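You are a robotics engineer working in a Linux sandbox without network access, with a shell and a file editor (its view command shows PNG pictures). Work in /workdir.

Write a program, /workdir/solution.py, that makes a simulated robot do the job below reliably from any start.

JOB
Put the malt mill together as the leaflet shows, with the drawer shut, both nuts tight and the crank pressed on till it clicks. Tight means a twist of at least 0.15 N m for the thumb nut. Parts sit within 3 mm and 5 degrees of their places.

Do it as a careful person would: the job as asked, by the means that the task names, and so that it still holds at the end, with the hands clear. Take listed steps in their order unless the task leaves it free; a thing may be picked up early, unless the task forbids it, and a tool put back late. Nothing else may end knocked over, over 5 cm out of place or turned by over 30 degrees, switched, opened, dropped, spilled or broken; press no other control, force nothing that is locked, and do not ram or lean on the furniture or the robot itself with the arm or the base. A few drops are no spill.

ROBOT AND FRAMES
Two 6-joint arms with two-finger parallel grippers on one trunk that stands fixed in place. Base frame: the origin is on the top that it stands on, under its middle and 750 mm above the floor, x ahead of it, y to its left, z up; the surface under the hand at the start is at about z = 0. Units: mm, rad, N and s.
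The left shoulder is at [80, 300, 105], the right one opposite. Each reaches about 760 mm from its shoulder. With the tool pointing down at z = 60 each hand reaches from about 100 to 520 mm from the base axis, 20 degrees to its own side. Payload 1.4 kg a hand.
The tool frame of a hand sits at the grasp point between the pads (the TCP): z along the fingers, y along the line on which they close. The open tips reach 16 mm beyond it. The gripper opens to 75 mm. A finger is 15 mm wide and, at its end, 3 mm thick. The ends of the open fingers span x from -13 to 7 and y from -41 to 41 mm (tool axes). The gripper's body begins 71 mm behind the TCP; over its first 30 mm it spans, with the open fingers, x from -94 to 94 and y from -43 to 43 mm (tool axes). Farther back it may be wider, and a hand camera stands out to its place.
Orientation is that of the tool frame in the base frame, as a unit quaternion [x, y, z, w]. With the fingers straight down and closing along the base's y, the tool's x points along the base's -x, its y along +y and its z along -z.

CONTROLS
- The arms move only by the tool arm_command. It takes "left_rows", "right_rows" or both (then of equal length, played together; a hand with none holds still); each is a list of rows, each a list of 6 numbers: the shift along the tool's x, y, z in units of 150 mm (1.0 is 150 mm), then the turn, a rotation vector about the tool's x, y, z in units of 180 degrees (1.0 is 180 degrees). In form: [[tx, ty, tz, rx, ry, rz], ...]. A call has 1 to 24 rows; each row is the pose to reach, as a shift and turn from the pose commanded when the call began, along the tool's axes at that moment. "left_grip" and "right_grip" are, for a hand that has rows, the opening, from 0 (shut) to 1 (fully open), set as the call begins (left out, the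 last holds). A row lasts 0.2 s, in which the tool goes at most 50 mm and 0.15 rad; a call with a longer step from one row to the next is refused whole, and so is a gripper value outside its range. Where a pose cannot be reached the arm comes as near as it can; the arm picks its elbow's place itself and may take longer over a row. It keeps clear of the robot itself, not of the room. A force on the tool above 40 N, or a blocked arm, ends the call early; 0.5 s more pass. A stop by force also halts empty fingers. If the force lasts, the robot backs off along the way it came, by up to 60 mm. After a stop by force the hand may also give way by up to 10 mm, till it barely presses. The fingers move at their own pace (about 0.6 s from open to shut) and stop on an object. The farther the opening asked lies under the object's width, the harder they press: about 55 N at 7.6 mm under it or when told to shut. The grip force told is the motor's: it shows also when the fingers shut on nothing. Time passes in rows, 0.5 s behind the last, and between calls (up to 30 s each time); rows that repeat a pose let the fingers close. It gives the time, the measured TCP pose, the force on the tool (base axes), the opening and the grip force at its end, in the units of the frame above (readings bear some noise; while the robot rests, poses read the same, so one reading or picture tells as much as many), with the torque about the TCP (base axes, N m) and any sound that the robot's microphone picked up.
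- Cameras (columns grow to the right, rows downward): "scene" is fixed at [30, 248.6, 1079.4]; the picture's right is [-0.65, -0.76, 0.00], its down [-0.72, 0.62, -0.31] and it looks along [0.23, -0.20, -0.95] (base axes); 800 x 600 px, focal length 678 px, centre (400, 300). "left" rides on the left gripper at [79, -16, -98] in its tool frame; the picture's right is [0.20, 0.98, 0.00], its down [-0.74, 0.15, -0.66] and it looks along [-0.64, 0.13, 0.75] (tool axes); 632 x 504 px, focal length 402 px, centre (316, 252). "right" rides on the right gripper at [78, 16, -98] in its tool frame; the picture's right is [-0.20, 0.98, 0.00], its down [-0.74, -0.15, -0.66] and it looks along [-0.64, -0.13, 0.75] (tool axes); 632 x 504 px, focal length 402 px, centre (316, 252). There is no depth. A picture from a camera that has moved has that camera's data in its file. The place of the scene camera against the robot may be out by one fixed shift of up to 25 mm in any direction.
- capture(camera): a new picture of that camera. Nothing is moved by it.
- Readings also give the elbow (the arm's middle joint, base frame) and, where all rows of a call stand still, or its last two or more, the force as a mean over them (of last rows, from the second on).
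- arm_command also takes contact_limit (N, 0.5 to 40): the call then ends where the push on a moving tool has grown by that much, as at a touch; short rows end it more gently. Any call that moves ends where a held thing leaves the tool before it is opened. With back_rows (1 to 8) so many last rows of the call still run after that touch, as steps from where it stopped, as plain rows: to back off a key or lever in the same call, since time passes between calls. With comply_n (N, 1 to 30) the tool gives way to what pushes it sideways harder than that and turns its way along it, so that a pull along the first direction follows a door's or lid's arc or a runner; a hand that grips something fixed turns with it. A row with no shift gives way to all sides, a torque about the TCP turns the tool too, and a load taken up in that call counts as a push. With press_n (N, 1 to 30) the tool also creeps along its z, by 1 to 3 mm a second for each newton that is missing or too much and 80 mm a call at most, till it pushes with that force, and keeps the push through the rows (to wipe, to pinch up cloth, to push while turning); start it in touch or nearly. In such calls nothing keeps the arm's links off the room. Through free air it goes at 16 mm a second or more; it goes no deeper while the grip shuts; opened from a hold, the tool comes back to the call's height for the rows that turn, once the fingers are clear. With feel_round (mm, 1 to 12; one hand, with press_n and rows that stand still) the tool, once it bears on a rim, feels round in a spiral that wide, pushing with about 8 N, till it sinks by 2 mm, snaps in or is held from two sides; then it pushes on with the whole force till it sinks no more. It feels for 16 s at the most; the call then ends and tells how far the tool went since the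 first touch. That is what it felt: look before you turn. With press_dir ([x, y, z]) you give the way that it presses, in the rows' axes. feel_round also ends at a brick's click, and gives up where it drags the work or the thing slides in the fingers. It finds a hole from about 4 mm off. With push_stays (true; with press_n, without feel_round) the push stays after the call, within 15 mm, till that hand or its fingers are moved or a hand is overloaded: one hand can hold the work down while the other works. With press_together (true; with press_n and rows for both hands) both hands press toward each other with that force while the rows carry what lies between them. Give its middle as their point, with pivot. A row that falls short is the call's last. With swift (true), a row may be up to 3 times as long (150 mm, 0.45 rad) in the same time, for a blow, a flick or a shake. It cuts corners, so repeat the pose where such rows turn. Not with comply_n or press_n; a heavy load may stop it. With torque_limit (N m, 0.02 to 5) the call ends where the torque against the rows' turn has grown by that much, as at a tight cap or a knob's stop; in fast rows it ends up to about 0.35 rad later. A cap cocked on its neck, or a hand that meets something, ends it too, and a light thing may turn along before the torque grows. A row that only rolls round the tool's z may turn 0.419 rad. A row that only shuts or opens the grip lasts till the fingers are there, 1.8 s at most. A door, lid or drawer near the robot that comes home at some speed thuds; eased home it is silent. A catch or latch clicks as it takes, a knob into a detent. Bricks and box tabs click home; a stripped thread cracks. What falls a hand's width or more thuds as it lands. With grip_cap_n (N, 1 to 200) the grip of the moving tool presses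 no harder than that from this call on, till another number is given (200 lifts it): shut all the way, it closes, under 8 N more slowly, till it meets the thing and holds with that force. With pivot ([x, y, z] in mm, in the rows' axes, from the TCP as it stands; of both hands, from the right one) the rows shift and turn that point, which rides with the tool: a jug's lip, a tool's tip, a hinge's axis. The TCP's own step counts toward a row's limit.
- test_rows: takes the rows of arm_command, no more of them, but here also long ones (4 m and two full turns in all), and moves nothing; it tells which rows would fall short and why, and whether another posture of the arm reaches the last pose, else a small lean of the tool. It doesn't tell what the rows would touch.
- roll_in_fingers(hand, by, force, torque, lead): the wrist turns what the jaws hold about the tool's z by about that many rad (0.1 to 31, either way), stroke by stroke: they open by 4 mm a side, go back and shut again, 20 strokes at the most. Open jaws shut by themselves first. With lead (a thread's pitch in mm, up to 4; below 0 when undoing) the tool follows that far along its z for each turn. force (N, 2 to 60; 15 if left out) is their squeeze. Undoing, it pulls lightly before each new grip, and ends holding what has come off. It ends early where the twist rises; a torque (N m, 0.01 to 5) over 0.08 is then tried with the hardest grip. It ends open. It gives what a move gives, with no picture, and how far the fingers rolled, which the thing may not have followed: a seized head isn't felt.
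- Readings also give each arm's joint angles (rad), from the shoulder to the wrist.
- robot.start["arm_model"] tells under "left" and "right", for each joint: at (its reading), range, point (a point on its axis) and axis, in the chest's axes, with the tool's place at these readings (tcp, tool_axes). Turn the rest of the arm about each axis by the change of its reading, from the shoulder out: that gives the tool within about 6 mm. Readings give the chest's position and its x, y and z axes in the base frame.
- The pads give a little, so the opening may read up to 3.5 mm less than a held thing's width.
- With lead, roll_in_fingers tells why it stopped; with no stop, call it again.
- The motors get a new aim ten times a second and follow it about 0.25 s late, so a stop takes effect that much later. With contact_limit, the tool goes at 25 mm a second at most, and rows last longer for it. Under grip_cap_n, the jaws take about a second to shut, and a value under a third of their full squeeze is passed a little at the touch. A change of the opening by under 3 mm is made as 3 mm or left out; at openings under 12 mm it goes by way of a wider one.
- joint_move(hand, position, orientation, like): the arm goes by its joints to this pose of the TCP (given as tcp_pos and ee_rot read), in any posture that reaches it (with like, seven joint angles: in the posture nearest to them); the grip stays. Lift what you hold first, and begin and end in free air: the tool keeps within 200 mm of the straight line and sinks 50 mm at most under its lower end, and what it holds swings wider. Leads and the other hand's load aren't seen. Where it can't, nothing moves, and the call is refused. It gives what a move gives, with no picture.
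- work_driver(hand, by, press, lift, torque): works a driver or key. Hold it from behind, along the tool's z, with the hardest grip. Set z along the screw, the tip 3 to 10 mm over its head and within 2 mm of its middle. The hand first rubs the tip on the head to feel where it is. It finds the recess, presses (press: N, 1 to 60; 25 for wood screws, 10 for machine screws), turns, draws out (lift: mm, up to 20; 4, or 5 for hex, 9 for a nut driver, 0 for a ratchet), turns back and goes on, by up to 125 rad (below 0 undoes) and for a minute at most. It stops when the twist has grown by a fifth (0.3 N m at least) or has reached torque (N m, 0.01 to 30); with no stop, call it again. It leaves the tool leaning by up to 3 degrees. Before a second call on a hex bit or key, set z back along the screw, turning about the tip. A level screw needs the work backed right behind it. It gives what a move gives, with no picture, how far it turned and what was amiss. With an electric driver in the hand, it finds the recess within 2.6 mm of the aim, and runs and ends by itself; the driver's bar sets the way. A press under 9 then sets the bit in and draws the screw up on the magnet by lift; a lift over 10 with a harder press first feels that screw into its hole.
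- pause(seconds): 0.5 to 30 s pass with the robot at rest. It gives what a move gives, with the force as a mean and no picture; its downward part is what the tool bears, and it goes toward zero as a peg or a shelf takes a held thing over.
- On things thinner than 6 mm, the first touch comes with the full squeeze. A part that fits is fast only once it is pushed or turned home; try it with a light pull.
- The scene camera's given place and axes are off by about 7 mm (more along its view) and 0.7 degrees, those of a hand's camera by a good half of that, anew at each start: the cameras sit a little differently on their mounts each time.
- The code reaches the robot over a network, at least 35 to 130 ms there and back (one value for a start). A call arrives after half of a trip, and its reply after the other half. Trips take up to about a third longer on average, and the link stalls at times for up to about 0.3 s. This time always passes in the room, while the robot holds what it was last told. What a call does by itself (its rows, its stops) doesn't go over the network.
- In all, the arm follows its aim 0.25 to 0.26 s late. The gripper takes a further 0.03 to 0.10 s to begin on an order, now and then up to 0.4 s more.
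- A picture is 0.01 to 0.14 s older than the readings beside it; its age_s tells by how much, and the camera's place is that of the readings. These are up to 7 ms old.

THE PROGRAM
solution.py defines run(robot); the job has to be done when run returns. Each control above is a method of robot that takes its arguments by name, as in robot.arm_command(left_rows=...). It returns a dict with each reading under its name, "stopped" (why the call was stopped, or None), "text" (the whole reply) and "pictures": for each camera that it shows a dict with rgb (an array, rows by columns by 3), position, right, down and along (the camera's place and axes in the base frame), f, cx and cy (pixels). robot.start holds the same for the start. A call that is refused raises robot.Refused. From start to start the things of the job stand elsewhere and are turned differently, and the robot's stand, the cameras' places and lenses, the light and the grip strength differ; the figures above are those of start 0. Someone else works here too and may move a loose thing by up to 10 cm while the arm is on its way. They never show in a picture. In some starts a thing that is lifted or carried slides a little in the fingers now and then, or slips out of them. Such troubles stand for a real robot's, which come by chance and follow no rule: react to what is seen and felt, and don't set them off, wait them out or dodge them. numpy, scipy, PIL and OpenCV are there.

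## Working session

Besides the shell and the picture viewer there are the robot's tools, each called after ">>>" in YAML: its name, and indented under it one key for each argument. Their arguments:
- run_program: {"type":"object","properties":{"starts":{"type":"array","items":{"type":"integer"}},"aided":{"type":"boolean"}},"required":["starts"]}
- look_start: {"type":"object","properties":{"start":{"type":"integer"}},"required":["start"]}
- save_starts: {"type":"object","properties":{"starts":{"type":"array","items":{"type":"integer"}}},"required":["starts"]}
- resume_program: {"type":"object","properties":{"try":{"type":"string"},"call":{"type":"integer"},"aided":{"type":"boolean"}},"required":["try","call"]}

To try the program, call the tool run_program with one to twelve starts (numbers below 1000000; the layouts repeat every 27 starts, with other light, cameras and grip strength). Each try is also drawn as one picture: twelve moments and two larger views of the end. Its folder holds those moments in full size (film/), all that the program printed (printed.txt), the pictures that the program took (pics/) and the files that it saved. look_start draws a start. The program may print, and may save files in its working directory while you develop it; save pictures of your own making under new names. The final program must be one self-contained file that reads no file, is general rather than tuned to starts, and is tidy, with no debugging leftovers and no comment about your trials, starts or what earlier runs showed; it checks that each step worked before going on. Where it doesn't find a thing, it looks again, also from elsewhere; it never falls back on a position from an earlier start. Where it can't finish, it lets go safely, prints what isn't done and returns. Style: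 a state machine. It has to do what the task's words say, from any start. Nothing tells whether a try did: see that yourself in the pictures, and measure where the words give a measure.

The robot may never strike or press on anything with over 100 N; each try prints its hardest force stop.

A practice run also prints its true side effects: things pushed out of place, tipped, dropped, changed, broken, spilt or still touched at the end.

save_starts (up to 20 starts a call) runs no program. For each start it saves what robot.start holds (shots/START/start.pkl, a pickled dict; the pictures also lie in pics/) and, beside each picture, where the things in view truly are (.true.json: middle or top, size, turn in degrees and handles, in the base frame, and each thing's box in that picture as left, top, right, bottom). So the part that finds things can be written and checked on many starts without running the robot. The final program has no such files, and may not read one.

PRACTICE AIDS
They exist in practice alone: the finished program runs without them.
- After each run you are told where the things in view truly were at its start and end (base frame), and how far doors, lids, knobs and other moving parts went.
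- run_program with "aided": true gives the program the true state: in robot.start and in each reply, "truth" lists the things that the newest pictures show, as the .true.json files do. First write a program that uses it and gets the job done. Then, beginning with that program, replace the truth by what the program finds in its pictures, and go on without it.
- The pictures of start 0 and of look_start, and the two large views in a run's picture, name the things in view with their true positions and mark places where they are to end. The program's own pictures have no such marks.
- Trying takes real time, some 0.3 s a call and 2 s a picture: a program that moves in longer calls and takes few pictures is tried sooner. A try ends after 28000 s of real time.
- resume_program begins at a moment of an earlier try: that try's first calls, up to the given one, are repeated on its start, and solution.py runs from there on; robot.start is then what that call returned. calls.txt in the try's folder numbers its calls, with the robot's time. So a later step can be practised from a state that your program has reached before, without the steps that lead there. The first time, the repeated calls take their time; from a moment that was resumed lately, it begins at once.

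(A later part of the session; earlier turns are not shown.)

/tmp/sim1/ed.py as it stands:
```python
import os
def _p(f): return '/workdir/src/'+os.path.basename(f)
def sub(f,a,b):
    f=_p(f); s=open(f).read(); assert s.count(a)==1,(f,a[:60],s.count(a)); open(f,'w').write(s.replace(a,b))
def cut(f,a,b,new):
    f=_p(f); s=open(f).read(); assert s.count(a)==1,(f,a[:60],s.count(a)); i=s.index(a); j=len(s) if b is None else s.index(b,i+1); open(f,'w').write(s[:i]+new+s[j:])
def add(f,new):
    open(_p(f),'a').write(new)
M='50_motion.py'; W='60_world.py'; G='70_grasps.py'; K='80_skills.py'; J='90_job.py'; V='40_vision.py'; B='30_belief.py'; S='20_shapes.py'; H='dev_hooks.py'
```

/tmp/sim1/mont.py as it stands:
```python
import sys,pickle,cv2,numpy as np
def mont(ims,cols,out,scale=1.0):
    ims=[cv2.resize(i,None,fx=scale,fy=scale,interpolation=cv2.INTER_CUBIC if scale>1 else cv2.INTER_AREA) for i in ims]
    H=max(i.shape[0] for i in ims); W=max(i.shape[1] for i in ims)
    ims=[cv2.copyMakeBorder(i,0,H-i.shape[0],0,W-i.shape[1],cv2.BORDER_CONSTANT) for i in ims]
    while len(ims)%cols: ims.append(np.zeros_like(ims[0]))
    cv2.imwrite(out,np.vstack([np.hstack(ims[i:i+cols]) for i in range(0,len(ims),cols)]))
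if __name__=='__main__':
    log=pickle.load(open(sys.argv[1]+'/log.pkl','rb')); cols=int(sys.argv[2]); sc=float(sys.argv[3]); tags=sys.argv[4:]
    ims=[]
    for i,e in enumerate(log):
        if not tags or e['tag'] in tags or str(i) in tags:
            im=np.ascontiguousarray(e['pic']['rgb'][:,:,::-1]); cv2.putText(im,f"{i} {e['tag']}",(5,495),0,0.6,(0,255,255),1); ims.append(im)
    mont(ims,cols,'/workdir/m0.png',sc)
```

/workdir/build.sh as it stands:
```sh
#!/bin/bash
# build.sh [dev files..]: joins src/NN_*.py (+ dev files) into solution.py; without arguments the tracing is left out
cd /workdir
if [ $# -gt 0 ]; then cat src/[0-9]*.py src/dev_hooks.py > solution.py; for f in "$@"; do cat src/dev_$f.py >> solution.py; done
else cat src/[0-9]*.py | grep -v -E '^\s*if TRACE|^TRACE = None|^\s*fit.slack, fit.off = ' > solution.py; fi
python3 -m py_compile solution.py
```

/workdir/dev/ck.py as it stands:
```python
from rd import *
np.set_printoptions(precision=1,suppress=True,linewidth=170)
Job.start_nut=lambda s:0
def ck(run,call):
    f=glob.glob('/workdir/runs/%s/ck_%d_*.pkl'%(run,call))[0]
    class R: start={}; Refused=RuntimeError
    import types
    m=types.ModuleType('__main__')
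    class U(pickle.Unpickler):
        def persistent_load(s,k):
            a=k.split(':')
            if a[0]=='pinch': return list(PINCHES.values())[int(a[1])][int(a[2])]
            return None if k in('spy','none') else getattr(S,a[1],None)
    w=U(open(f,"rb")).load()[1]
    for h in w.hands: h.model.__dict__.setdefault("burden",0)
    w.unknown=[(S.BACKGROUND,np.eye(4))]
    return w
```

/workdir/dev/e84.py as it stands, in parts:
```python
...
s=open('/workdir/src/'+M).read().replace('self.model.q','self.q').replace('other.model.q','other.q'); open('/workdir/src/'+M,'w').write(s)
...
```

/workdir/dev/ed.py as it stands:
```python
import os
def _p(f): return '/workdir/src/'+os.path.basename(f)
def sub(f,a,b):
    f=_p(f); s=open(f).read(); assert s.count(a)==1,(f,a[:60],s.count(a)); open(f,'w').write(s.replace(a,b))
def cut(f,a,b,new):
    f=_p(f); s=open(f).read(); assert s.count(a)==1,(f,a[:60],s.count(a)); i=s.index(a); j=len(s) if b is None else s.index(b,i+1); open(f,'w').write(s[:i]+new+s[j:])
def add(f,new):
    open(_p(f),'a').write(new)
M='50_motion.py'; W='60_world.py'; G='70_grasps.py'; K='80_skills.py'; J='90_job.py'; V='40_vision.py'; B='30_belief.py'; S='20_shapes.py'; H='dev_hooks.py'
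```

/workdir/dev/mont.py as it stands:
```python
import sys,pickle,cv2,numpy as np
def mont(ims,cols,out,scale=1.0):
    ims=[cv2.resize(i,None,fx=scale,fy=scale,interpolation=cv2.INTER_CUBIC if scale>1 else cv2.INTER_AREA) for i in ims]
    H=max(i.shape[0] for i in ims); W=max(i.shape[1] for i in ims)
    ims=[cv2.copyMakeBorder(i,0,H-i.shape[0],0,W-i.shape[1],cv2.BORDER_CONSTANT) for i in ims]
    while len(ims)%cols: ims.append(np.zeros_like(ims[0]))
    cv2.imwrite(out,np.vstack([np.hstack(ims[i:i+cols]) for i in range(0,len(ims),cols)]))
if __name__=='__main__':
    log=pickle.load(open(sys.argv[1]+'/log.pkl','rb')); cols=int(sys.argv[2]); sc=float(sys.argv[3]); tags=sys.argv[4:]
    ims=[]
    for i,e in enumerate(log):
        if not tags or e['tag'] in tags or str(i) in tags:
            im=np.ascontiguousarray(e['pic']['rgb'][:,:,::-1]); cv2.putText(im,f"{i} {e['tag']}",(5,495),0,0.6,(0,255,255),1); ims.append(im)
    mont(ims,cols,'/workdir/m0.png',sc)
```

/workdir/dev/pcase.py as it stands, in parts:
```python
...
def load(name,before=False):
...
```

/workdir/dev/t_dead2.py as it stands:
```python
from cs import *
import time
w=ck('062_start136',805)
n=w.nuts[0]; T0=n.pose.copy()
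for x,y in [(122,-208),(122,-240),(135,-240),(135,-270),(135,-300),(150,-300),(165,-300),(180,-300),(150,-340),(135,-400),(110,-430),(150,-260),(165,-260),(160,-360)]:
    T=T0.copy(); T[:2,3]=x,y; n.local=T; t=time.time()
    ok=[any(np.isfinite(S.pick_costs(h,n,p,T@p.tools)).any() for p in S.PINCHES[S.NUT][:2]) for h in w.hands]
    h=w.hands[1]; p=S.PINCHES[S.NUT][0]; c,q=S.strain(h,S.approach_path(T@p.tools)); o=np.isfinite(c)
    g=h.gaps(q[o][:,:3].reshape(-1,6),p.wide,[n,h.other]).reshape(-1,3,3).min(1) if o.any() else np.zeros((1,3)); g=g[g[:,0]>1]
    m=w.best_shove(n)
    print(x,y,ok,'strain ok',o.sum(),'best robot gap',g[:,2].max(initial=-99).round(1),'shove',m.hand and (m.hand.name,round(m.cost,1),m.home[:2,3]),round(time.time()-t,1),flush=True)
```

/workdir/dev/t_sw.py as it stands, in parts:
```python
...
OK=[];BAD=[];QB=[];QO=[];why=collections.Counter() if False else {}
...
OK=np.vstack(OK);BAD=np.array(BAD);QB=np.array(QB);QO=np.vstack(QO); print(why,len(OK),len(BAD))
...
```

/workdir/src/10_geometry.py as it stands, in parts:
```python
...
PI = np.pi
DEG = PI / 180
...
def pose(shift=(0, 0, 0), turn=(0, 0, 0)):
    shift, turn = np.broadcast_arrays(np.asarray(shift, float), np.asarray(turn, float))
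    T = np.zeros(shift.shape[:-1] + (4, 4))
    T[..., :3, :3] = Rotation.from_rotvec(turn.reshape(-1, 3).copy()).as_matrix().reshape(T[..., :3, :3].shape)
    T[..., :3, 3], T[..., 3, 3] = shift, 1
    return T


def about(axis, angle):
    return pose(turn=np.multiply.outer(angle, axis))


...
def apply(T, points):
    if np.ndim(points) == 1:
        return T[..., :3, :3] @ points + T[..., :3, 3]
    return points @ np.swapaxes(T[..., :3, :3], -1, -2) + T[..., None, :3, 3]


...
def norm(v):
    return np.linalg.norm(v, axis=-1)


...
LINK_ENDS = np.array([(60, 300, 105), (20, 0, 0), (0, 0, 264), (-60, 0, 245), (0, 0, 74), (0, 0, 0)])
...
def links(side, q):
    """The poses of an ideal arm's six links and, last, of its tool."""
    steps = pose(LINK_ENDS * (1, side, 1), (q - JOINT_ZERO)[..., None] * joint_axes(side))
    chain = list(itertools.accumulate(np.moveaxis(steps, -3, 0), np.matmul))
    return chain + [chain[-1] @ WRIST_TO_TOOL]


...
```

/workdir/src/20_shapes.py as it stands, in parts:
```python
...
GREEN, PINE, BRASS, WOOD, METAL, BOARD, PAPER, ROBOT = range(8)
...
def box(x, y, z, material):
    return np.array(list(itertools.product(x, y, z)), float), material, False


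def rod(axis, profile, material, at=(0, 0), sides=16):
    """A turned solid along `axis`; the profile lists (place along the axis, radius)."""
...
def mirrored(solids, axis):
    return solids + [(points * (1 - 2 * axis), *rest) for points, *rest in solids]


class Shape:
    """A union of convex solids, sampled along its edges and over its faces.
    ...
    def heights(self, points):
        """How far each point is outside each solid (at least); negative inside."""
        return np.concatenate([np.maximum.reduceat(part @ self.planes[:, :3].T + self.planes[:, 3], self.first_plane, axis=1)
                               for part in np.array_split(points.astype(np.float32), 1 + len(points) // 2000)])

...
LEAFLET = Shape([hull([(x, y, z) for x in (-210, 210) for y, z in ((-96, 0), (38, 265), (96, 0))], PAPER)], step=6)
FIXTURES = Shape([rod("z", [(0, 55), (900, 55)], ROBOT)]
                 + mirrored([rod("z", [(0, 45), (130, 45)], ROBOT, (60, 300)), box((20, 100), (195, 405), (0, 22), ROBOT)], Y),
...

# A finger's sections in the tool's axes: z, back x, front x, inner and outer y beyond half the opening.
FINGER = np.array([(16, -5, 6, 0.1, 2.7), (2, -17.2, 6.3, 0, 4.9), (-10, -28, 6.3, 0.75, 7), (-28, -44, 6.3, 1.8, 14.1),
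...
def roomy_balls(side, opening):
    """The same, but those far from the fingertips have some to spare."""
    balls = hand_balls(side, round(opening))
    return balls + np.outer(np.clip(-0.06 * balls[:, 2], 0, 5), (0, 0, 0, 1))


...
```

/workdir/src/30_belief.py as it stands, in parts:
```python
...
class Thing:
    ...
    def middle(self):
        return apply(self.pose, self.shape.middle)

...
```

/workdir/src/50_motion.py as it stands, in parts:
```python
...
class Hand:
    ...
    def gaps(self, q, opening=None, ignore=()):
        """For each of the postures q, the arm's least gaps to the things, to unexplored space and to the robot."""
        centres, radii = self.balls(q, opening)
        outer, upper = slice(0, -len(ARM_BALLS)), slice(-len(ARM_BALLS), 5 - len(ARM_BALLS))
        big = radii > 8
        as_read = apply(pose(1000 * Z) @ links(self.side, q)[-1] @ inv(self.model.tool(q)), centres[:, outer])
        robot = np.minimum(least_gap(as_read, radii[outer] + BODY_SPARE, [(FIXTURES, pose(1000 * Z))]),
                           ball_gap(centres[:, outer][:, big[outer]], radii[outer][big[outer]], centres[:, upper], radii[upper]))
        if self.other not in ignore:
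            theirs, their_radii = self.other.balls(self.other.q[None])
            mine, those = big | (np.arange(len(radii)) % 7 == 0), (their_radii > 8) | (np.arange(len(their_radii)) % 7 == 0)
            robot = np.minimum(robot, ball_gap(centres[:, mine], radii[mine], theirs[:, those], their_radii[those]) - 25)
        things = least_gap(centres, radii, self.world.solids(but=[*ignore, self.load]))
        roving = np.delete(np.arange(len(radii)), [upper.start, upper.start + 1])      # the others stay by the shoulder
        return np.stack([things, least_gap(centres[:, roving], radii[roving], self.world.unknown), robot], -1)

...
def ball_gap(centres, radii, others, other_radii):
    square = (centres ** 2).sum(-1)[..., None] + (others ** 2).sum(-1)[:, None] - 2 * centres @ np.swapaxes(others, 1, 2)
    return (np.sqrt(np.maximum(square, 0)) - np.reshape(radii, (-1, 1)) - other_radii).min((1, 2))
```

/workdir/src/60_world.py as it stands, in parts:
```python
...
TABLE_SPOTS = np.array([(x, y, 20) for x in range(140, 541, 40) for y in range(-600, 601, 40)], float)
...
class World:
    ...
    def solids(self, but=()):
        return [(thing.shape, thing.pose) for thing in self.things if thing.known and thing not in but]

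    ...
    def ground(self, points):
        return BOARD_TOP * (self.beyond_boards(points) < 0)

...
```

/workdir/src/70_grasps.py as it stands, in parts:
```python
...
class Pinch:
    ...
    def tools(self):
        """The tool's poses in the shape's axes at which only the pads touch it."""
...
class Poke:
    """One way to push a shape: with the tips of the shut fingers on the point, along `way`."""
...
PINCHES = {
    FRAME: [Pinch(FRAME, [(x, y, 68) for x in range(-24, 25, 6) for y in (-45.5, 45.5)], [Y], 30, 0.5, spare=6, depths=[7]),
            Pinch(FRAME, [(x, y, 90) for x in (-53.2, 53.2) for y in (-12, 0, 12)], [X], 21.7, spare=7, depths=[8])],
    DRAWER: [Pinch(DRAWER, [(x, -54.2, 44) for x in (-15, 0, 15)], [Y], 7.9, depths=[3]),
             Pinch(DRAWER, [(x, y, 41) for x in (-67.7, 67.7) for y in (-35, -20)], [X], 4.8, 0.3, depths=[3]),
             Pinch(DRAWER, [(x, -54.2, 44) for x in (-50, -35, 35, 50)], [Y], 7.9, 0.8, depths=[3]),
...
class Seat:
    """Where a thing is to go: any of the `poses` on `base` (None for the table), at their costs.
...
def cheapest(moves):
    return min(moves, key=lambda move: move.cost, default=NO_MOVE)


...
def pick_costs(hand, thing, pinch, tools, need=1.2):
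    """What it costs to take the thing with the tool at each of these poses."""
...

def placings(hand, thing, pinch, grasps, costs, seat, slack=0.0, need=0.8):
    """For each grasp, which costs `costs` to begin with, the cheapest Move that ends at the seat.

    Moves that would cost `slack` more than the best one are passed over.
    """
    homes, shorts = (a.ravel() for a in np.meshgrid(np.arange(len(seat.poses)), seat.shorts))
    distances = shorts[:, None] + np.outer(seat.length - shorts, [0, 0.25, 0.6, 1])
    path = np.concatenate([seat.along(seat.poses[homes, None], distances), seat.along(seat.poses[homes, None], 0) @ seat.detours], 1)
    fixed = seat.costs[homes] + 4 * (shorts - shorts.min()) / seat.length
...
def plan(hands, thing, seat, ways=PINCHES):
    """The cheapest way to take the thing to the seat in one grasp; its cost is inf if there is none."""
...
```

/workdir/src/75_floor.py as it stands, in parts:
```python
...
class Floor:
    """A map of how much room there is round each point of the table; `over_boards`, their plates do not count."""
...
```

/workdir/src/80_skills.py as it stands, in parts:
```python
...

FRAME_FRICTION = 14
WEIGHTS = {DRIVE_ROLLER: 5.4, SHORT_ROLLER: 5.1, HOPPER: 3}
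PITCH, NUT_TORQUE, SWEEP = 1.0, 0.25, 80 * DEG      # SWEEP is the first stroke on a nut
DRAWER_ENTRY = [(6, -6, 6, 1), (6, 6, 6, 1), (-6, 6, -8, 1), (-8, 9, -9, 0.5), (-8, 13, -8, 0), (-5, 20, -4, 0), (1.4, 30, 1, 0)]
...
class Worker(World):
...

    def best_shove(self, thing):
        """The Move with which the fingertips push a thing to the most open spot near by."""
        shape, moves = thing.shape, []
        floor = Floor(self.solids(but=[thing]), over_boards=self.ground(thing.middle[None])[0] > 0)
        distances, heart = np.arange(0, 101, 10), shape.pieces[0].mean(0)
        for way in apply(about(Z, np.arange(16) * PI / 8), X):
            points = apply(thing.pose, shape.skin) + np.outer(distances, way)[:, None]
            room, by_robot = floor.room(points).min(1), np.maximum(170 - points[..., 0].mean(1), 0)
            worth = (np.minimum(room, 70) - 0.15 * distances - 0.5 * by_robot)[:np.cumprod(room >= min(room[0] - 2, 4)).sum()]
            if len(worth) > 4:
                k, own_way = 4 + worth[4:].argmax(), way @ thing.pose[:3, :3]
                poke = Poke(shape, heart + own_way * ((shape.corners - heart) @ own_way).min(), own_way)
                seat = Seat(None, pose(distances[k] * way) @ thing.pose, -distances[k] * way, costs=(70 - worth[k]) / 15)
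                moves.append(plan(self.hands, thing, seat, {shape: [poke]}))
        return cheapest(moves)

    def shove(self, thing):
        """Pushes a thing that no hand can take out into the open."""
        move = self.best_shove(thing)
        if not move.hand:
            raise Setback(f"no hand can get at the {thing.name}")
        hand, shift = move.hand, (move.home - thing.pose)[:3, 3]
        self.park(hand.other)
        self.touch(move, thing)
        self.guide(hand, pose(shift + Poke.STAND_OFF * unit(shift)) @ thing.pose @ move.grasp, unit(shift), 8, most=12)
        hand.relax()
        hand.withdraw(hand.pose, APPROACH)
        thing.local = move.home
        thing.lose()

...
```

```bash
cd /workdir/dev; export OMP_NUM_THREADS=1 OPENBLAS_NUM_THREADS=1; cat >> t_sw.py <<'EOF'
print('----- near post only')
m=(BAD[:,1:4].min(1)>25)
for i in np.nonzero(m)[0][:25]: print(BAD[i],S.links(-1,QB[i])[-1][:3,3])
print(m.sum())
o=np.argsort(OK[:,0])[:400:20]
for i in o: print('ok',OK[i],S.links(-1,QO[i])[-1][:3,3])
EOF
python3 t_sw.py | sed -n '/-----/,$p'; python3 - <<'EOF'
import cv2
im=cv2.imread('/workdir/start0/pics/000_scene.png'); print(im.shape); cv2.imwrite('/workdir/m0.png',cv2.resize(im[200:600,350:800],None,fx=2,fy=2,interpolation=cv2.INTER_CUBIC))
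EOF
```

```text
----- near post only
[-50.3 186.7 126.3 126.8 214.1] [74.  41.9 52.4]
[-24.  110.   94.  107.2 143. ] [ 34.7 -45.3  92.4]
[-24.3  47.   54.5  32.  126.8] [ 134.4 -127.3   13.2]
[-37.3 104.   43.6 118.9 212. ] [120.   -2.3  10.2]
[-71.2 193.8 149.6 153.2 171.5] [ 85.    0.9 108.2]
[-67.9 114.6  86.5  99.3 109.7] [ 19.9 -60.8  85.9]
[-59.9 227.6 167.1 170.4 183.6] [89.4 21.8 86.7]
[-50.  157.2 114.4 141.2 153.3] [ 40.9 -28.8  87.8]
[-22.1  80.7  37.3  69.8  75.7] [ -26.  -152.8   76.3]
[-23.9  66.   68.5  69.4  94.3] [  41.7 -105.   101.3]
[-31.3 107.   97.5 110.9 122.4] [ 45.8 -63.2 110.9]
[-63.6 152.1 107.4 124.1 227.4] [62.5 33.7 84.2]
[-47.5 198.2 133.5 158.6 170.7] [160.5 -22.3  65.1]
[-46.2 134.5  82.  123.7 138.9] [ 80.7 -57.4  45.3]
[-30.2 107.   80.3 104.7 120. ] [ 49.6 -69.   79.9]
[-47.3 119.4 141.3 133.4 144.9] [ 36.1 -34.6 178. ]
[-50.2 118.  107.5  94.2 144.1] [ 39.1 -59.3  67.2]
[-39.5 144.2  97.7 130.6 145.7] [ 27.4 -41.8  71.4]
[-29.9 107.3  33.9  83.7  92.2] [ 124.6 -134.    33.9]
[-42.6 182.5 119.1 151.1 196.9] [98.9  3.9 15.7]
[-45.1 135.5  75.  106.5 211.9] [84.6  8.  31.8]
[-32.  113.2 141.1  77.5 177.1] [ 43.7 -24.3  95.4]
[-47.7 132.2  77.  110.6 119.8] [ -5.9 -84.8  50.2]
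[-60.2 194.8 131.2 171.9 194.9] [50.  27.3 70.1]
[-51.2 217.6 157.2 120.8 176.2] [71.  -0.1 21.3]
148
ok [-84.7 182.7 134.6 146.3 158.1] [ 63.3  -9.2 154.9]
ok [-72.3  94.5 116.6  97.  137.6] [ 45.4 -54.6 141. ]
ok [-67.  111.1 116.6 114.4 118.5] [ 56.7 -53.5 147.5]
ok [-65.2 125.6 165.5 100.2 186.9] [ 56.1 -10.1 156.7]
ok [-62.7 134.8 154.4 111.7 218.4] [ 44.6  22.6 130.9]
ok [-61.2 209.4 159.6 152.8 161.5] [ 85.    1.3 136. ]
ok [-59.4 198.3 158.2 151.1 163.5] [ 91.9  -4.2 147.3]
ok [-57.9 187.7 128.1 160.1 172.2] [77.6 -8.  83.2]
ok [-56.6 103.2  90.1  88.5 139.9] [ 59.9 -60.3  65.6]
ok [-55.1  74.2 139.2  70.7 171. ] [ 23.  -52.1 168.8]
ok [-53.7 230.9 170.4 172.  184.8] [103.   25.1  86.7]
ok [-52.8 144.3 154.4 117.1 221.2] [ 63.4  32.  130.9]
ok [-51.2 126.7 106.1 130.8 179.3] [ 50.   -0.2 126.6]
ok [-50.4 202.4 142.  188.3 219.6] [117.4  48.5  94.7]
ok [-49.4 140.5 126.1 119.5 189.4] [77.4  9.6 96.1]
ok [-47.9 113.  158.1  80.6 168. ] [ 74.7 -22.6 173.7]
ok [-47.  122.8 148.3 120.  170.3] [ 69.4 -15.2 159.4]
ok [-46.1 135.9 169.4 121.2 198.8] [ 84.7   7.5 159.3]
ok [-44.8 137.2  76.7 119.5 221.2] [161.1  17.4  84. ]
ok [-44.1 148.9 146.3 110.4 167.8] [ 63.1 -10.9 106.7]
(600, 800, 3)
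```

View /workdir/m0.png

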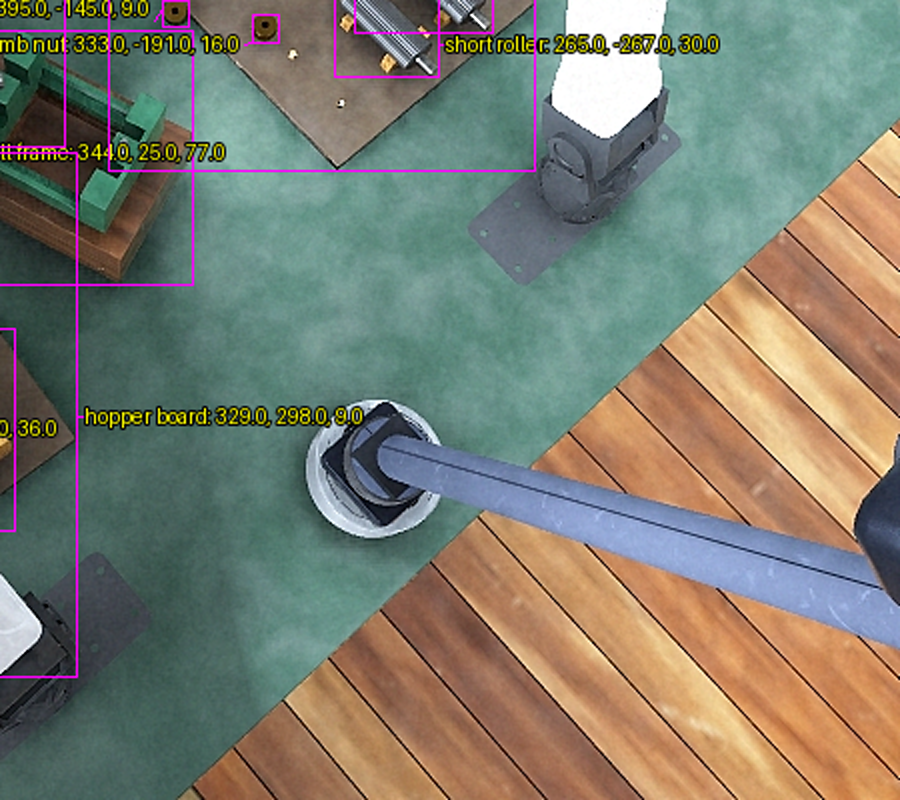

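```bash
cd /workdir/dev; export OMP_NUM_THREADS=1 OPENBLAS_NUM_THREADS=1; cat > t_sw2.py <<'EOF'
from cs import *
QO,QB=pickle.load(open('sweepq.pkl','rb')); hb=S.roomy_balls(-1,37); r=hb[:,3]
def prep(q):
    ch=S.links(-1,q); c=apply(ch[-1],hb[:,:3]); arm=np.stack([apply(ch[l],np.array(p)) for l,p,_ in S.ARM_BALLS],-2); ar=np.array([x[2]+5 for x in S.ARM_BALLS]); big=r>8
    keep=(c[...,2]-r).min(1)>-3
    return c[keep].astype(np.float32),S.ball_gap(c[:,big],r[big],arm[:,:5],ar[:5])[keep],q[keep]
(co,uo,qo),(cb,ub,qb)=prep(QO),prep(QB); print(len(co),len(cb))
def cyl(c,x,y,R,H): return (np.maximum(np.hypot(c[...,0]-x,c[...,1]-y)-R,c[...,2]-H)-r).min(1)
def bx(c,X,Yh,H): return (np.maximum(np.maximum(np.abs(c[...,0]-60)-X,np.abs(c[...,1]+300)-Yh),c[...,2]-H)-r).min(1)
def gap(c,u,p): return np.minimum(np.min([cyl(c,0,0,p[0],p[1]),cyl(c,0,0,p[2],900),cyl(c,60,-300,p[3],p[4]),bx(c,*p[5:8])],0)-16,u)
def score(p):
    b=gap(cb,ub,p); o=gap(co,uo,p)
    return (o>1.2).mean()-12*np.clip((b+2)/6,0,1).mean(),(o>1.2).mean(),(b>1.2).sum(),(b>-2).sum()
p=np.array([55,900,55,45,130,40,105,22.]); print(p,score(p))
p=np.array([52,80,25,45,130,40,105,22.]); best=score(p); print(p,best)
for it in range(3):
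    for k in range(8):
        for d in (-12,-6,-3,3,6,12):
            t=p.copy(); t[k]+=d; s=score(t)
            if s[0]>best[0] and t[k]>0: p,best=t,s
    print(p,best,flush=True)
b=gap(cb,ub,p)
for i in np.argsort(-b)[:12]: print(b[i].round(1),[round(float(f[0]),0) for f in (cyl(cb[[i]],0,0,p[0],p[1]),cyl(cb[[i]],0,0,p[2],900),cyl(cb[[i]],60,-300,p[3],p[4]),bx(cb[[i]],*p[5:8]))],ub[i].round(),qb[i]/DEG,S.links(-1,qb[i])[-1][:3,3])
EOF
timeout 550 python3 t_sw2.py
```

```text
8154 458
[ 55. 900.  55.  45. 130.  40. 105.  22.] (np.float64(0.4346354218709131), np.float64(0.6161393181260731), np.int64(7), np.int64(10))
[ 52.  80.  25.  45. 130.  40. 105.  22.] (np.float64(0.5216328400126704), np.float64(0.7121658081922982), np.int64(7), np.int64(11))
[ 40.  80.  22.  54. 118.  55. 105.  43.] (np.float64(0.6508817380886457), np.float64(0.6628648516065735), np.int64(0), np.int64(1))
[ 40.  80.  22.  45. 118.  34.  99.  43.] (np.float64(0.7126939441958628), np.float64(0.7325239146431199), np.int64(0), np.int64(4))
[ 40.  80.  22.  45. 118.  25.  99.  43.] (np.float64(0.7244673069626031), np.float64(0.7442972774098602), np.int64(0), np.int64(4))
0.7 [17.0, 35.0, 92.0, 40.0] 87.0 [115.4 -10.2 134.1  56.3  83.8 -63.3] [  -2.  -120.    34.2]
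-1.3 [261.0, 279.0, 15.0, 35.0] 20.0 [-10.8 -15.3 143.3  69.8  77.  -58.2] [ 142.7 -314.9   30.5]
-1.4 [157.0, 175.0, 15.0, 31.0] 10.0 [ 11.   -5.7 138.5  82.8  64.6  94.7] [ 134.9 -172.4   76.3]
-1.6 [322.0, 340.0, 22.0, 14.0] 51.0 [-48.6 -30.7 153.4  54.2  86.  104.9] [ 198.4 -375.2   14.2]
-2.1 [298.0, 316.0, 14.0, 21.0] 6.0 [-23.5 -14.  143.1  68.7  89.6 -41.3] [ 121.5 -357.3   34.3]
-2.2 [111.0, 129.0, 37.0, 14.0] 61.0 [ 60.6 -28.1 151.6  53.3  92.1 -94. ] [ 176.8 -194.4   14.6]
-2.5 [140.0, 158.0, 14.0, 39.0] 14.0 [ 37.2 -35.8 135.4  80.5  85.9  39.4] [ 102.2 -218.2   99.7]
-2.6 [37.0, 13.0, 43.0, 57.0] 36.0 [109.7 -12.3 127.1  64.   96.2  20.1] [   3.8 -133.9   73.1]
-2.6 [179.0, 197.0, 13.0, 48.0] 9.0 [ 44.5  -2.1 139.1  83.8 118.2 -88.6] [ 206.6 -320.4   80.1]
-2.9 [205.0, 223.0, 13.0, 47.0] 14.0 [  0.7 -35.3 138.   84.2  97.7  99.6] [ 157.5 -278.    81.5]
-3.0 [117.0, 135.0, 13.0, 18.0] 24.0 [  63.6  -18.6  146.5   69.5   95.1 -101.4] [ 157.6 -232.8   24.3]
-3.2 [202.0, 220.0, 13.0, 36.0] 10.0 [ 12.8 -14.3 143.4  76.8  99.9 113.8] [ 147.1 -268.8   24.9]
```

```bash
cd /workdir; sed -n 205,217p src/20_shapes.py; grep -n "FIXTURES" src/*.py | cut -c1-150; cat > dev/e126.py <<'EOF'
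from ed import *
cut(S,'FIXTURES = Shape(','# A finger','''POSTS = [rod("z", [(0, 55), (900, 55)], ROBOT)] + mirrored([rod("z", [(0, 45), (130, 45)], ROBOT, (60, 300))], Y)
FIXTURES = Shape(POSTS + mirrored([box((20, 100), (195, 405), (0, 22), ROBOT)], Y), step=50)
BODY = Shape(POSTS + mirrored([box((34, 86), (200, 400), (0, 44), ROBOT)], Y), step=50)      # as the robot reckons it

''')
sub(M,'[(FIXTURES, pose(1000 * Z))]','[(BODY, pose(1000 * Z))]')
cut(K,'    def best_shove(self, thing):','    def shove(self','''    def best_shove(self, thing):
        """The Move with which the fingertips push a thing to an open spot near by, if possible one where it can be taken."""
        shape, moves = thing.shape, []
        floor = Floor(self.solids(but=[thing]), over_boards=self.ground(thing.middle[None])[0] > 0)
        distances, heart = np.arange(0, 131, 10), shape.pieces[0].mean(0)
        for way in apply(about(Z, np.arange(16) * PI / 8), X):
            points = apply(thing.pose, shape.skin) + np.outer(distances, way)[:, None]
            room, middles = floor.room(points).min(1), points.mean(1)[:, :2]
            by_robot = np.maximum(160 - np.min([norm(middles - foot) for foot in FEET], 0), 0) + np.maximum(120 - middles[:, 0], 0)
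            worth = (np.minimum(room, 50) - 0.15 * distances - by_robot)[:np.cumprod(room >= min(room[0] - 2, 4)).sum()]
            if len(worth) > 4:
                k, own_way = 4 + worth[4:].argmax(), way @ thing.pose[:3, :3]
                end = pose(distances[k] * way) @ thing.pose
                poke = Poke(shape, heart + own_way * ((shape.corners - heart) @ own_way).min(), own_way)
                seat = Seat(None, end, -distances[k] * way, costs=(50 - worth[k]) / 15 + 5 * (not can_take(self.hands, thing, end)))
                moves.append(plan(self.hands, thing, seat, {shape: [poke]}))
        return cheapest(moves)

''')
sub(K,'FRAME_FRICTION = 14\n','FRAME_FRICTION = 14\nFEET = LINK_ENDS[0, :2] * np.array([(1, 1), (0, 0), (1, -1)])      # where the arms and the trunk stand\n')
sub(G,'def placings(','''def can_take(hands, thing, T):
    """Whether some hand could take the thing if it lay at T."""
    return any(np.isfinite(pick_costs(hand, thing, pinch, T @ pinch.tools[::5])).any() for pinch in PINCHES[thing.shape] for hand in hands)


def placings(''')
EOF
cd dev; python3 e126.py; cd ..; ./build.sh 0; cd dev; export OMP_NUM_THREADS=1 OPENBLAS_NUM_THREADS=1; cat >> t_dead2.py <<'EOF'
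h=w.hands[1]; h.opening=75
print(h.room(np.array([[51,-17.4,133.7,71.9,78.4,-54.7],[70.8,-14.6,131.1,70.4,87.3,-44]])*DEG))
EOF
timeout 550 python3 t_dead2.py
```

```text
    + [box((x - 10.8, x + 10.8), (80, 100), (8, 32.3), PINE) for x in (-75, -20)]
    + [rod("z", [(32.3, 2.7), (40, 2.7)], PINE, (x, 90), 8) for x in (-75, -20)]
    + [rod("z", [(8, 2.1), (14.6, 2.1)], PINE, (-75, y), 8) for y in (-50, -110)]
    + [box((x + a, x + b), (y - 4.8, y + 4.8), (8, top), PINE) for x in (-8, 57) for y in (-60, -110)
       for a, b, top in ((-22.3, -15.6, 24.3), (15.6, 22.3, 24.3), (-22.3, 22.3, 14))], step=4)
CRADLES = (pose([(-8, -85, 30), (57, -85, 30)])[:, None] @ QUARTER_TURNS[1::2]).reshape(-1, 4, 4)
HOPPER_BOARD = Shape([box((-150, 150), (-150, 150), (0, BOARD_TOP), BOARD)]
                     + [box((x - 4.9, x + 4.9), (45, 125), (8, 17), PINE) for x in (-40.4, -109.8)], step=4)
LEAFLET = Shape([hull([(x, y, z) for x in (-210, 210) for y, z in ((-96, 0), (38, 265), (96, 0))], PAPER)], step=6)
FIXTURES = Shape([rod("z", [(0, 55), (900, 55)], ROBOT)]
                 + mirrored([rod("z", [(0, 45), (130, 45)], ROBOT, (60, 300)), box((20, 100), (195, 405), (0, 22), ROBOT)], Y),
                 step=50)

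src/20_shapes.py:214:FIXTURES = Shape([rod("z", [(0, 55), (900, 55)], ROBOT)]
src/50_motion.py:63:        robot = np.minimum(least_gap(as_read, radii[outer] + BODY_SPARE, [(FIXTURES, pose(1000 * Z))]),
src/50_motion.py:83:            solids = self.world.solids(but=[self.load]) + [(FIXTURES, np.eye(4))]
src/75_floor.py:11:        for shape, T in solids + [(FIXTURES, np.eye(4))]:
122 -208 [False, True] strain ok 603 best robot gap 9.0 shove ('right', np.float64(7.5), array([  91.4, -134.1])) 7.2
122 -240 [False, False] strain ok 576 best robot gap -2.7 shove None 5.1
135 -240 [False, False] strain ok 606 best robot gap 5.4 shove ('right', np.float64(8.6), array([  92.9, -138.4])) 6.1
135 -270 [False, False] strain ok 590 best robot gap -15.6 shove ('right', np.float64(16.8), array([ 119.7, -233. ])) 6.1
135 -300 [False, False] strain ok 582 best robot gap -24.4 shove None 6.0
150 -300 [False, False] strain ok 602 best robot gap -13.7 shove ('right', np.float64(15.4), array([ 134.7, -337. ])) 6.5
165 -300 [False, False] strain ok 607 best robot gap -2.9 shove ('right', np.float64(5.2), array([ 165., -430.])) 5.7
180 -300 [False, False] strain ok 605 best robot gap -3.2 shove ('right', np.float64(6.3), array([ 180., -430.])) 4.3
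150 -340 [False, False] strain ok 598 best robot gap -21.9 shove ('right', np.float64(5.6), array([ 150., -440.])) 6.2
135 -400 [False, True] strain ok 563 best robot gap 5.7 shove ('right', np.float64(4.3), array([ 135., -460.])) 4.9
110 -430 [False, False] strain ok 536 best robot gap 0.3 shove ('right', np.float64(3.9), array([ 160., -430.])) 4.7
150 -260 [False, False] strain ok 599 best robot gap -1.4 shove ('right', np.float64(7.3), array([ 150., -130.])) 5.8
165 -260 [False, True] strain ok 602 best robot gap 12.4 shove ('right', np.float64(5.7), array([ 115.3, -139.9])) 6.3
160 -360 [False, False] strain ok 597 best robot gap -10.3 shove ('right', np.float64(4.0), array([ 160., -440.])) 6.6
[[30.5 38.  -1.9]
 [32.9 40.  -2.9]]
```

```bash
cd /workdir; grep -n "TABLE_SPOTS\|TABLE_LOW\|TABLE_HIGH" src/*.py dev/sim.py dev/psim.py | cut -c1-190; sed -n '/def overlook/,/^    def [a-z]*(self/p' src/40_vision.py; sed -n '/^class View/,/def overlook/p' src/40_vision.py
```

```text
src/60_world.py:8:TABLE_SPOTS = np.array([(x, y, 20) for x in range(140, 541, 40) for y in range(-600, 601, 40)], float)
src/60_world.py:9:TABLE_LOW, TABLE_HIGH = (100, -600), (560, 600)
src/60_world.py:141:        places = places[np.abs(places[:, 1]) < TABLE_HIGH[1] + 20 - 0.6 * shape.radius]
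src/60_world.py:245:    def find(self, thing, views, low=TABLE_LOW, high=TABLE_HIGH, least=0.35):
src/60_world.py:300:        middle = TABLE_SPOTS[np.abs(TABLE_SPOTS[:, 1]) < 250] + 80 * Z
src/60_world.py:365:            spots = TABLE_SPOTS[norm(TABLE_SPOTS[:, :2] - last[:2, 3]) < reach + thing.shape.radius / 2]
src/80_skills.py:28:                own = self.tour(hand, TABLE_SPOTS[TABLE_SPOTS[:, 1] * hand.side > -130], 11)
src/dev_survey.py:5:    for h in w.hands: w.tour(h, TABLE_SPOTS[TABLE_SPOTS[:, 1] * h.side > -130], 12); w.park(h)
    def overlook(self, solids):
        """Searches are to pass over the gripper and these solids."""
        own = [] if self.opening is None else [(gripper(round(self.opening)), self.tool)]
        self.free = self.lens.free_of([(shape, inv(self.camera) @ T) for shape, T in own + solids])

    def tone(self):
class View:
    """One picture of a hand camera."""

    def __init__(self, hand, rgb, q, opening):
        self.hand, self.lens, self.rgb, self.q, self.opening = hand, hand.lens, rgb, q, opening
        self.maps, self.intruders = {}, []
        self.place()
        self.overlook([])

    def place(self):
        """Works out where the camera was, by the present calibration."""
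        self.tool = self.hand.model.tool(self.q)
        self.camera = self.tool @ self.hand.camera.local

    def overlook(self, solids):
```

```bash
cd /workdir; cat > dev/e127.py <<'EOF'
from ed import *
sub(W,'TABLE_LOW, TABLE_HIGH =','''NOOKS = np.array([(x, side * y, 20) for x in (20, 60, 100) for y in (100, 140, 460, 500, 540) for side in (-1, 1)])      # by the robot
TABLE_LOW, TABLE_HIGH =''')
sub(W,'''        places = places[np.abs(places[:, 1]) < TABLE_HIGH[1] + 20 - 0.6 * shape.radius]
''','''        places = places[(np.abs(places[:, 1]) < TABLE_HIGH[1] + 20 - 0.6 * shape.radius) & (FIXTURES.heights(places + Z).min(1) > 0)]
''')
sub(W,'''            spots = TABLE_SPOTS[norm(TABLE_SPOTS[:, :2] - last[:2, 3]) < reach + thing.shape.radius / 2]
''','''            spots = np.vstack([TABLE_SPOTS, NOOKS])
            spots = spots[norm(spots[:, :2] - last[:2, 3]) < reach + thing.shape.radius / 2]
''')
EOF
cd dev; python3 e127.py; cd ..; ./build.sh 0; sed -n '/def heights/,/^$/p' src/20_shapes.py; grep -n "^ *802\|^ *801\|^ *761\|^ *760" runs/062_start136/calls.txt | cut -c1-150
```

```text
    def heights(self, points):
        """How far each point is outside each solid (at least); negative inside."""
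        return np.concatenate([np.maximum.reduceat(part @ self.planes[:, :3].T + self.planes[:, 3], self.first_plane, axis=1)
                               for part in np.array_split(points.astype(np.float32), 1 + len(points) // 2000)])

760:760 1332.3 s capture
761:761 1333.5 s pause
801:801 1428.0 s capture
802:802 1430.6 s pause
```

>>> resume_program:
  try: "062_start136"
  call: 761

```text
start 136: the program ran to its end; ended at 1956 s after 338 calls; force stops 0; side effects: none; picture: runs/064_start136/film.png
truly, at the start (base frame, mm): malt mill frame middle [297.0, 4.0, 77.0], turned 33.0 degrees; short roller middle [264.0, -264.0, 30.0], turned -88.0 degrees; drive roller middle [289.0, -328.0, 30.0], turned -88.0 degrees; bearing cap middle [417.0, -175.0, 27.0], turned 93.0 degrees; bearing cap middle [438.0, -246.0, 28.0], turned -88.0 degrees; mill hopper middle [436.0, 211.0, 80.0], turned -87.0 degrees; hopper lid middle [459.0, 430.0, 32.0], turned 64.0 degrees; grist drawer middle [257.0, 231.0, 36.0], turned 119.0 degrees; thumb nut middle [225.0, -391.0, 16.0], turned 46.0 degrees; thumb nut middle [267.0, -172.0, 16.0], turned -107.0 degrees; mill crank middle [443.0, -335.0, 19.0], turned 2.0 degrees; hopper board middle [353.0, 283.0, 9.0], turned -87.0 degrees; roller board middle [349.0, -269.0, 20.0], turned -88.0 degrees; malt mill leaflet middle [631.0, -94.0, 133.0], turned -89.0 degrees
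truly, at the end (base frame, mm): malt mill frame middle [228.0, 10.0, 77.0], turned -16.0 degrees; bearing cap middle [176.0, 24.0, 130.0], turned 164.0 degrees; mill hopper middle [228.0, 9.0, 160.0], turned 164.0 degrees; hopper lid middle [228.0, 9.0, 243.0], turned -16.0 degrees; grist drawer middle [221.0, -12.0, 38.0], turned -16.0 degrees; thumb nut middle [177.0, 24.0, 154.0], turned 158.0 degrees; mill crank middle [348.0, -43.0, 71.0], turned -106.0 degrees; roller board middle [349.0, -269.0, 20.0], turned -88.0 degrees; hopper board middle [353.0, 283.0, 9.0], turned -87.0 degrees
resumed /workdir/runs/062_start136/ck_761_1333.50.pkl 0.7
a thumb nut: the nut 1 is not where it was
The mill is put together.
```

```bash
cd /workdir; grep -v "^    see\|^      " runs/064_start136/log.txt | cut -c1-200 | head -40; cmp solution.py <(cat src/[0-9]*.py src/dev_hooks.py src/dev_0.py) && echo same; sed -n 33,110p runs/062_start136/log.txt | grep -v "^    see" | cut -c1-200
```

```text
== CK fetch a thumb nut call 762 t 1335 real 1354
   fetch nut 1 2.2 right [-1.4 -2.5 13. ] lean 14 4.5
a thumb nut: the nut 1 is not where it was
   find nut 1 [0.43, 0.42, 0.42] [ 123. -208.    7.] [-0.  -0.1  1. ] 56
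== CK fetch a thumb nut call 805 t 1435 real 1443
   fetch nut 1 6.0 right [-0.   0.  13.4] lean 5 0.0
   regrasp inf stopover 5.2 passing inf [ 260.  -460.     7.5] [0. 0. 1.]
== CK fetch a thumb nut call 831 t 1499 real 1533
   fetch nut 1 2.3 right [-2.5  1.4 13. ] lean 12 4.5
== CK feed a thumb nut call 853 t 1531 real 1573
== CK fasten a thumb nut call 869 t 1549 real 1612
   stroke right 140.0 30
  ! 944 stopped in row 21 (right hand): the torque grew by the amount asked; the commanded pose is now the measured one {}
  ! 948 stopped in row 3 (right hand): the torque grew by the amount asked; the commanded pose is now the measured one {}
   check 1 1 [-0.  -0.3 -0.2 -0.4  0.  -4.3]
== CK fetch the crank call 953 t 1759 real 1915
   fetch crank 2.9 right [ 16.3   9.7 -21.4] lean 16 3.0
== CK feed the crank call 976 t 1794 real 1952
  ! 988 None {'heard': 'snap'}
   check 1 2 [-0.8 -0.4 -0.7 -3.6  0.1  0.3]
== CK fetch the hopper call 996 t 1816 real 1995
   fetch hopper 2.0 left [ 58.3  10.1 138.9] lean 45 0.0
== CK feed the hopper call 1025 t 1861 real 2044
   check 1 2 [-0.2  0.1  0.6  0.1  0.1  0. ]
== CK fetch the lid call 1053 t 1888 real 2078
   fetch lid 1.5 left [-2.6  1.5 29.3] lean 33 0.0
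== CK feed the lid call 1082 t 1935 real 2128
   check 1 2 [-0.5 -0.   0.2 -0.1 -0.1 -0.2]
   check 1 1 [ 0.1 -0.8  0.6 -0.2 -0.1 -0.1]
The mill is put together.
same
== CK fetch the drawer call 107 t 214 real 383
   fetch drawer 1.7 left [-13.5 -54.2  46.6] lean 30 55.0
== CK feed the drawer call 136 t 252 real 436
      left 47.7 [-1.8 -0.   0.9 -6.3  0.3 -0.2] F [ 8. -2.  4.]
      left 47.2 [-2.  -0.   1.9 -8.2  0.5 -0.2] F [ 8. -3.  4.]
      left 46.5 [ -1.9  -0.    2.8 -10.2   0.4  -0.1] F [10. -2.  6.]
the drawer: the drawer does not go in
== CK feed the drawer call 161 t 295 real 507
      left 42.8 [-4.2 -0.   2.9 -4.8  1.  -0.9] F [ 8. -3.  9.]
      left 42.3 [-5.3 -0.   3.5 -6.8  1.3 -1.2] F [ 9. -2. 11.]
      left 42.2 [-5.9 -0.   4.5 -8.9  1.5 -0.8] F [11. -1. 12.]
the drawer: the drawer does not go in
   regrasp inf stopover 5.4 passing inf [389.5 -18.1   0. ] [0. 0. 1.]
      left 2.0 off [0.5 0.1 0. ] 0.2 lag [-0.2 -0.7 -3.7] F [-3.  1.  5.]
== CK fetch the drawer call 191 t 347 real 587
   fetch drawer 1.7 left [ 15.4 -54.2  47. ] lean 8 55.0
== CK feed the drawer call 218 t 384 real 638
      left 25.9 [-1.  -0.   1.1 -1.5  0.1 -0.4] F [-1.  0.  1.]
      left 12.5 [-0.3 -0.   1.  -0.6 -0.  -0.3] F [ 3. -4.  5.]
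      left 4.1 [-0.4 -0.   0.5 -1.  -0.  -0.1] F [ 3. -3.  6.]
== CK fasten the drawer call 233 t 408 real 678
   check 2 2 [ 0.2 -1.2  1.1 -0.2 -0.6 -0.2]
== CK stand_frame the drive roller call 270 t 462 real 734
   stand [221.3 -10.5] -14.460792470111517 from [181.3  19.5] 65.53920676141847
   haul left 0.5 [53.2  3.1 97.4] 23 32 32
the drive roller: the frame is not where it was
== CK stand_frame the drive roller call 281 t 482 real 752
   haul left 0.5 [53.2  3.1 97.4] 23 32 32
      drag lag [-5.4  7.9 -1. ] [1.3 1.3 2.7] F [-0. -5.  0.] [-0.2 -0.  -1. ] read [  2.   2. -12.] [0.2 0.1 0.4] 22.0 
      drag lag [-2.   3.1  0.3] [ 0.7  0.6 -0.2] F [ 0. -4.  0.] [-0.1 -0.  -0.9] read [-1.  6. -2.] [-0.3 -0.2  0.9] 22.0 
      drag lag [-1.2  0.4  0.5] [0.1 0.4 0. ] F [ 1. -3.  0.] [-0.1 -0.  -1. ] read [0. 4. 1.] [-0.5  0.1  1. ] 22.0 
      drag lag [-1.4  1.3 -0.1] [0.1 0.4 0.5] F [ 1. -1.  0.] [-0.1 -0.1 -1. ] read [ 1.  1. -6.] [0.  0.5 0.7] 22.0 
      drag lag [ 1.9 -2.2  0.6] [-0.1 -0.6  1.2] F [ 3. -0.  0.] [ 0.  -0.1 -1.1] read [-5.  2.  6.] [-0.1 -0.3  1.1] 22.6 
      drag lag [ 4.8 -7.1  0. ] [-1.8 -0.8  0.2] F [ 4. -1. -0.] [ 0.  -0.1 -1.1] read [-6.  3.  5.] [-0.1 -0.2  1.1] 22.6 
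      drag lag [  6.9 -11.8  -0.2] [-2.3 -1.3 -0.1] F [ 6. -3.  0.] [ 0.  -0.1 -1. ] read [-8.  4.  5.] [ 0.1 -0.2  0.9] 22.9 
      drag lag [  7.7 -14.1  -0.4] [-3.5 -1.3 -0.4] F [ 8. -6.  0.] [-0.1 -0.2 -0.9] read [-6.  3. 11.] [0.2 0.  0.9] 22.9 
      drag lag [ 0.4 -5.9  0.5] [-1.1  0.6  2.3] F [ 7. -7.  0.] [-0.2 -0.2 -0.8] read [-8. 10. -3.] [0.  0.1 0.3] 22.0 
      drag lag [-0.9 -4.8  1.9] [-1.6  0.7  2. ] F [ 6. -8.  0.] [-0.2 -0.2 -0.7] read [-9. 12. -2.] [-0.1 -0.3  0.2] 22.0 
      drag lag [-0.8 -4.5  1.7] [-1.3  0.6  1.2] F [ 6. -9. -0.] [-0.2 -0.2 -0.6] read [-8. 10. -4.] [-0.1 -0.4  0.4] 22.0 
== CK stand_frame the drive roller call 315 t 532 real 806
   check 5 5 [ 0.7 -5.4  0.3 -0.2 -0.2 -0.1]
== CK fasten the drawer call 334 t 577 real 837
      left -0.6 off [-1.8  0.5 -0.7] 0.6 lag [16.  38.5 31.6] F [ -2. -11.  -7.]
```

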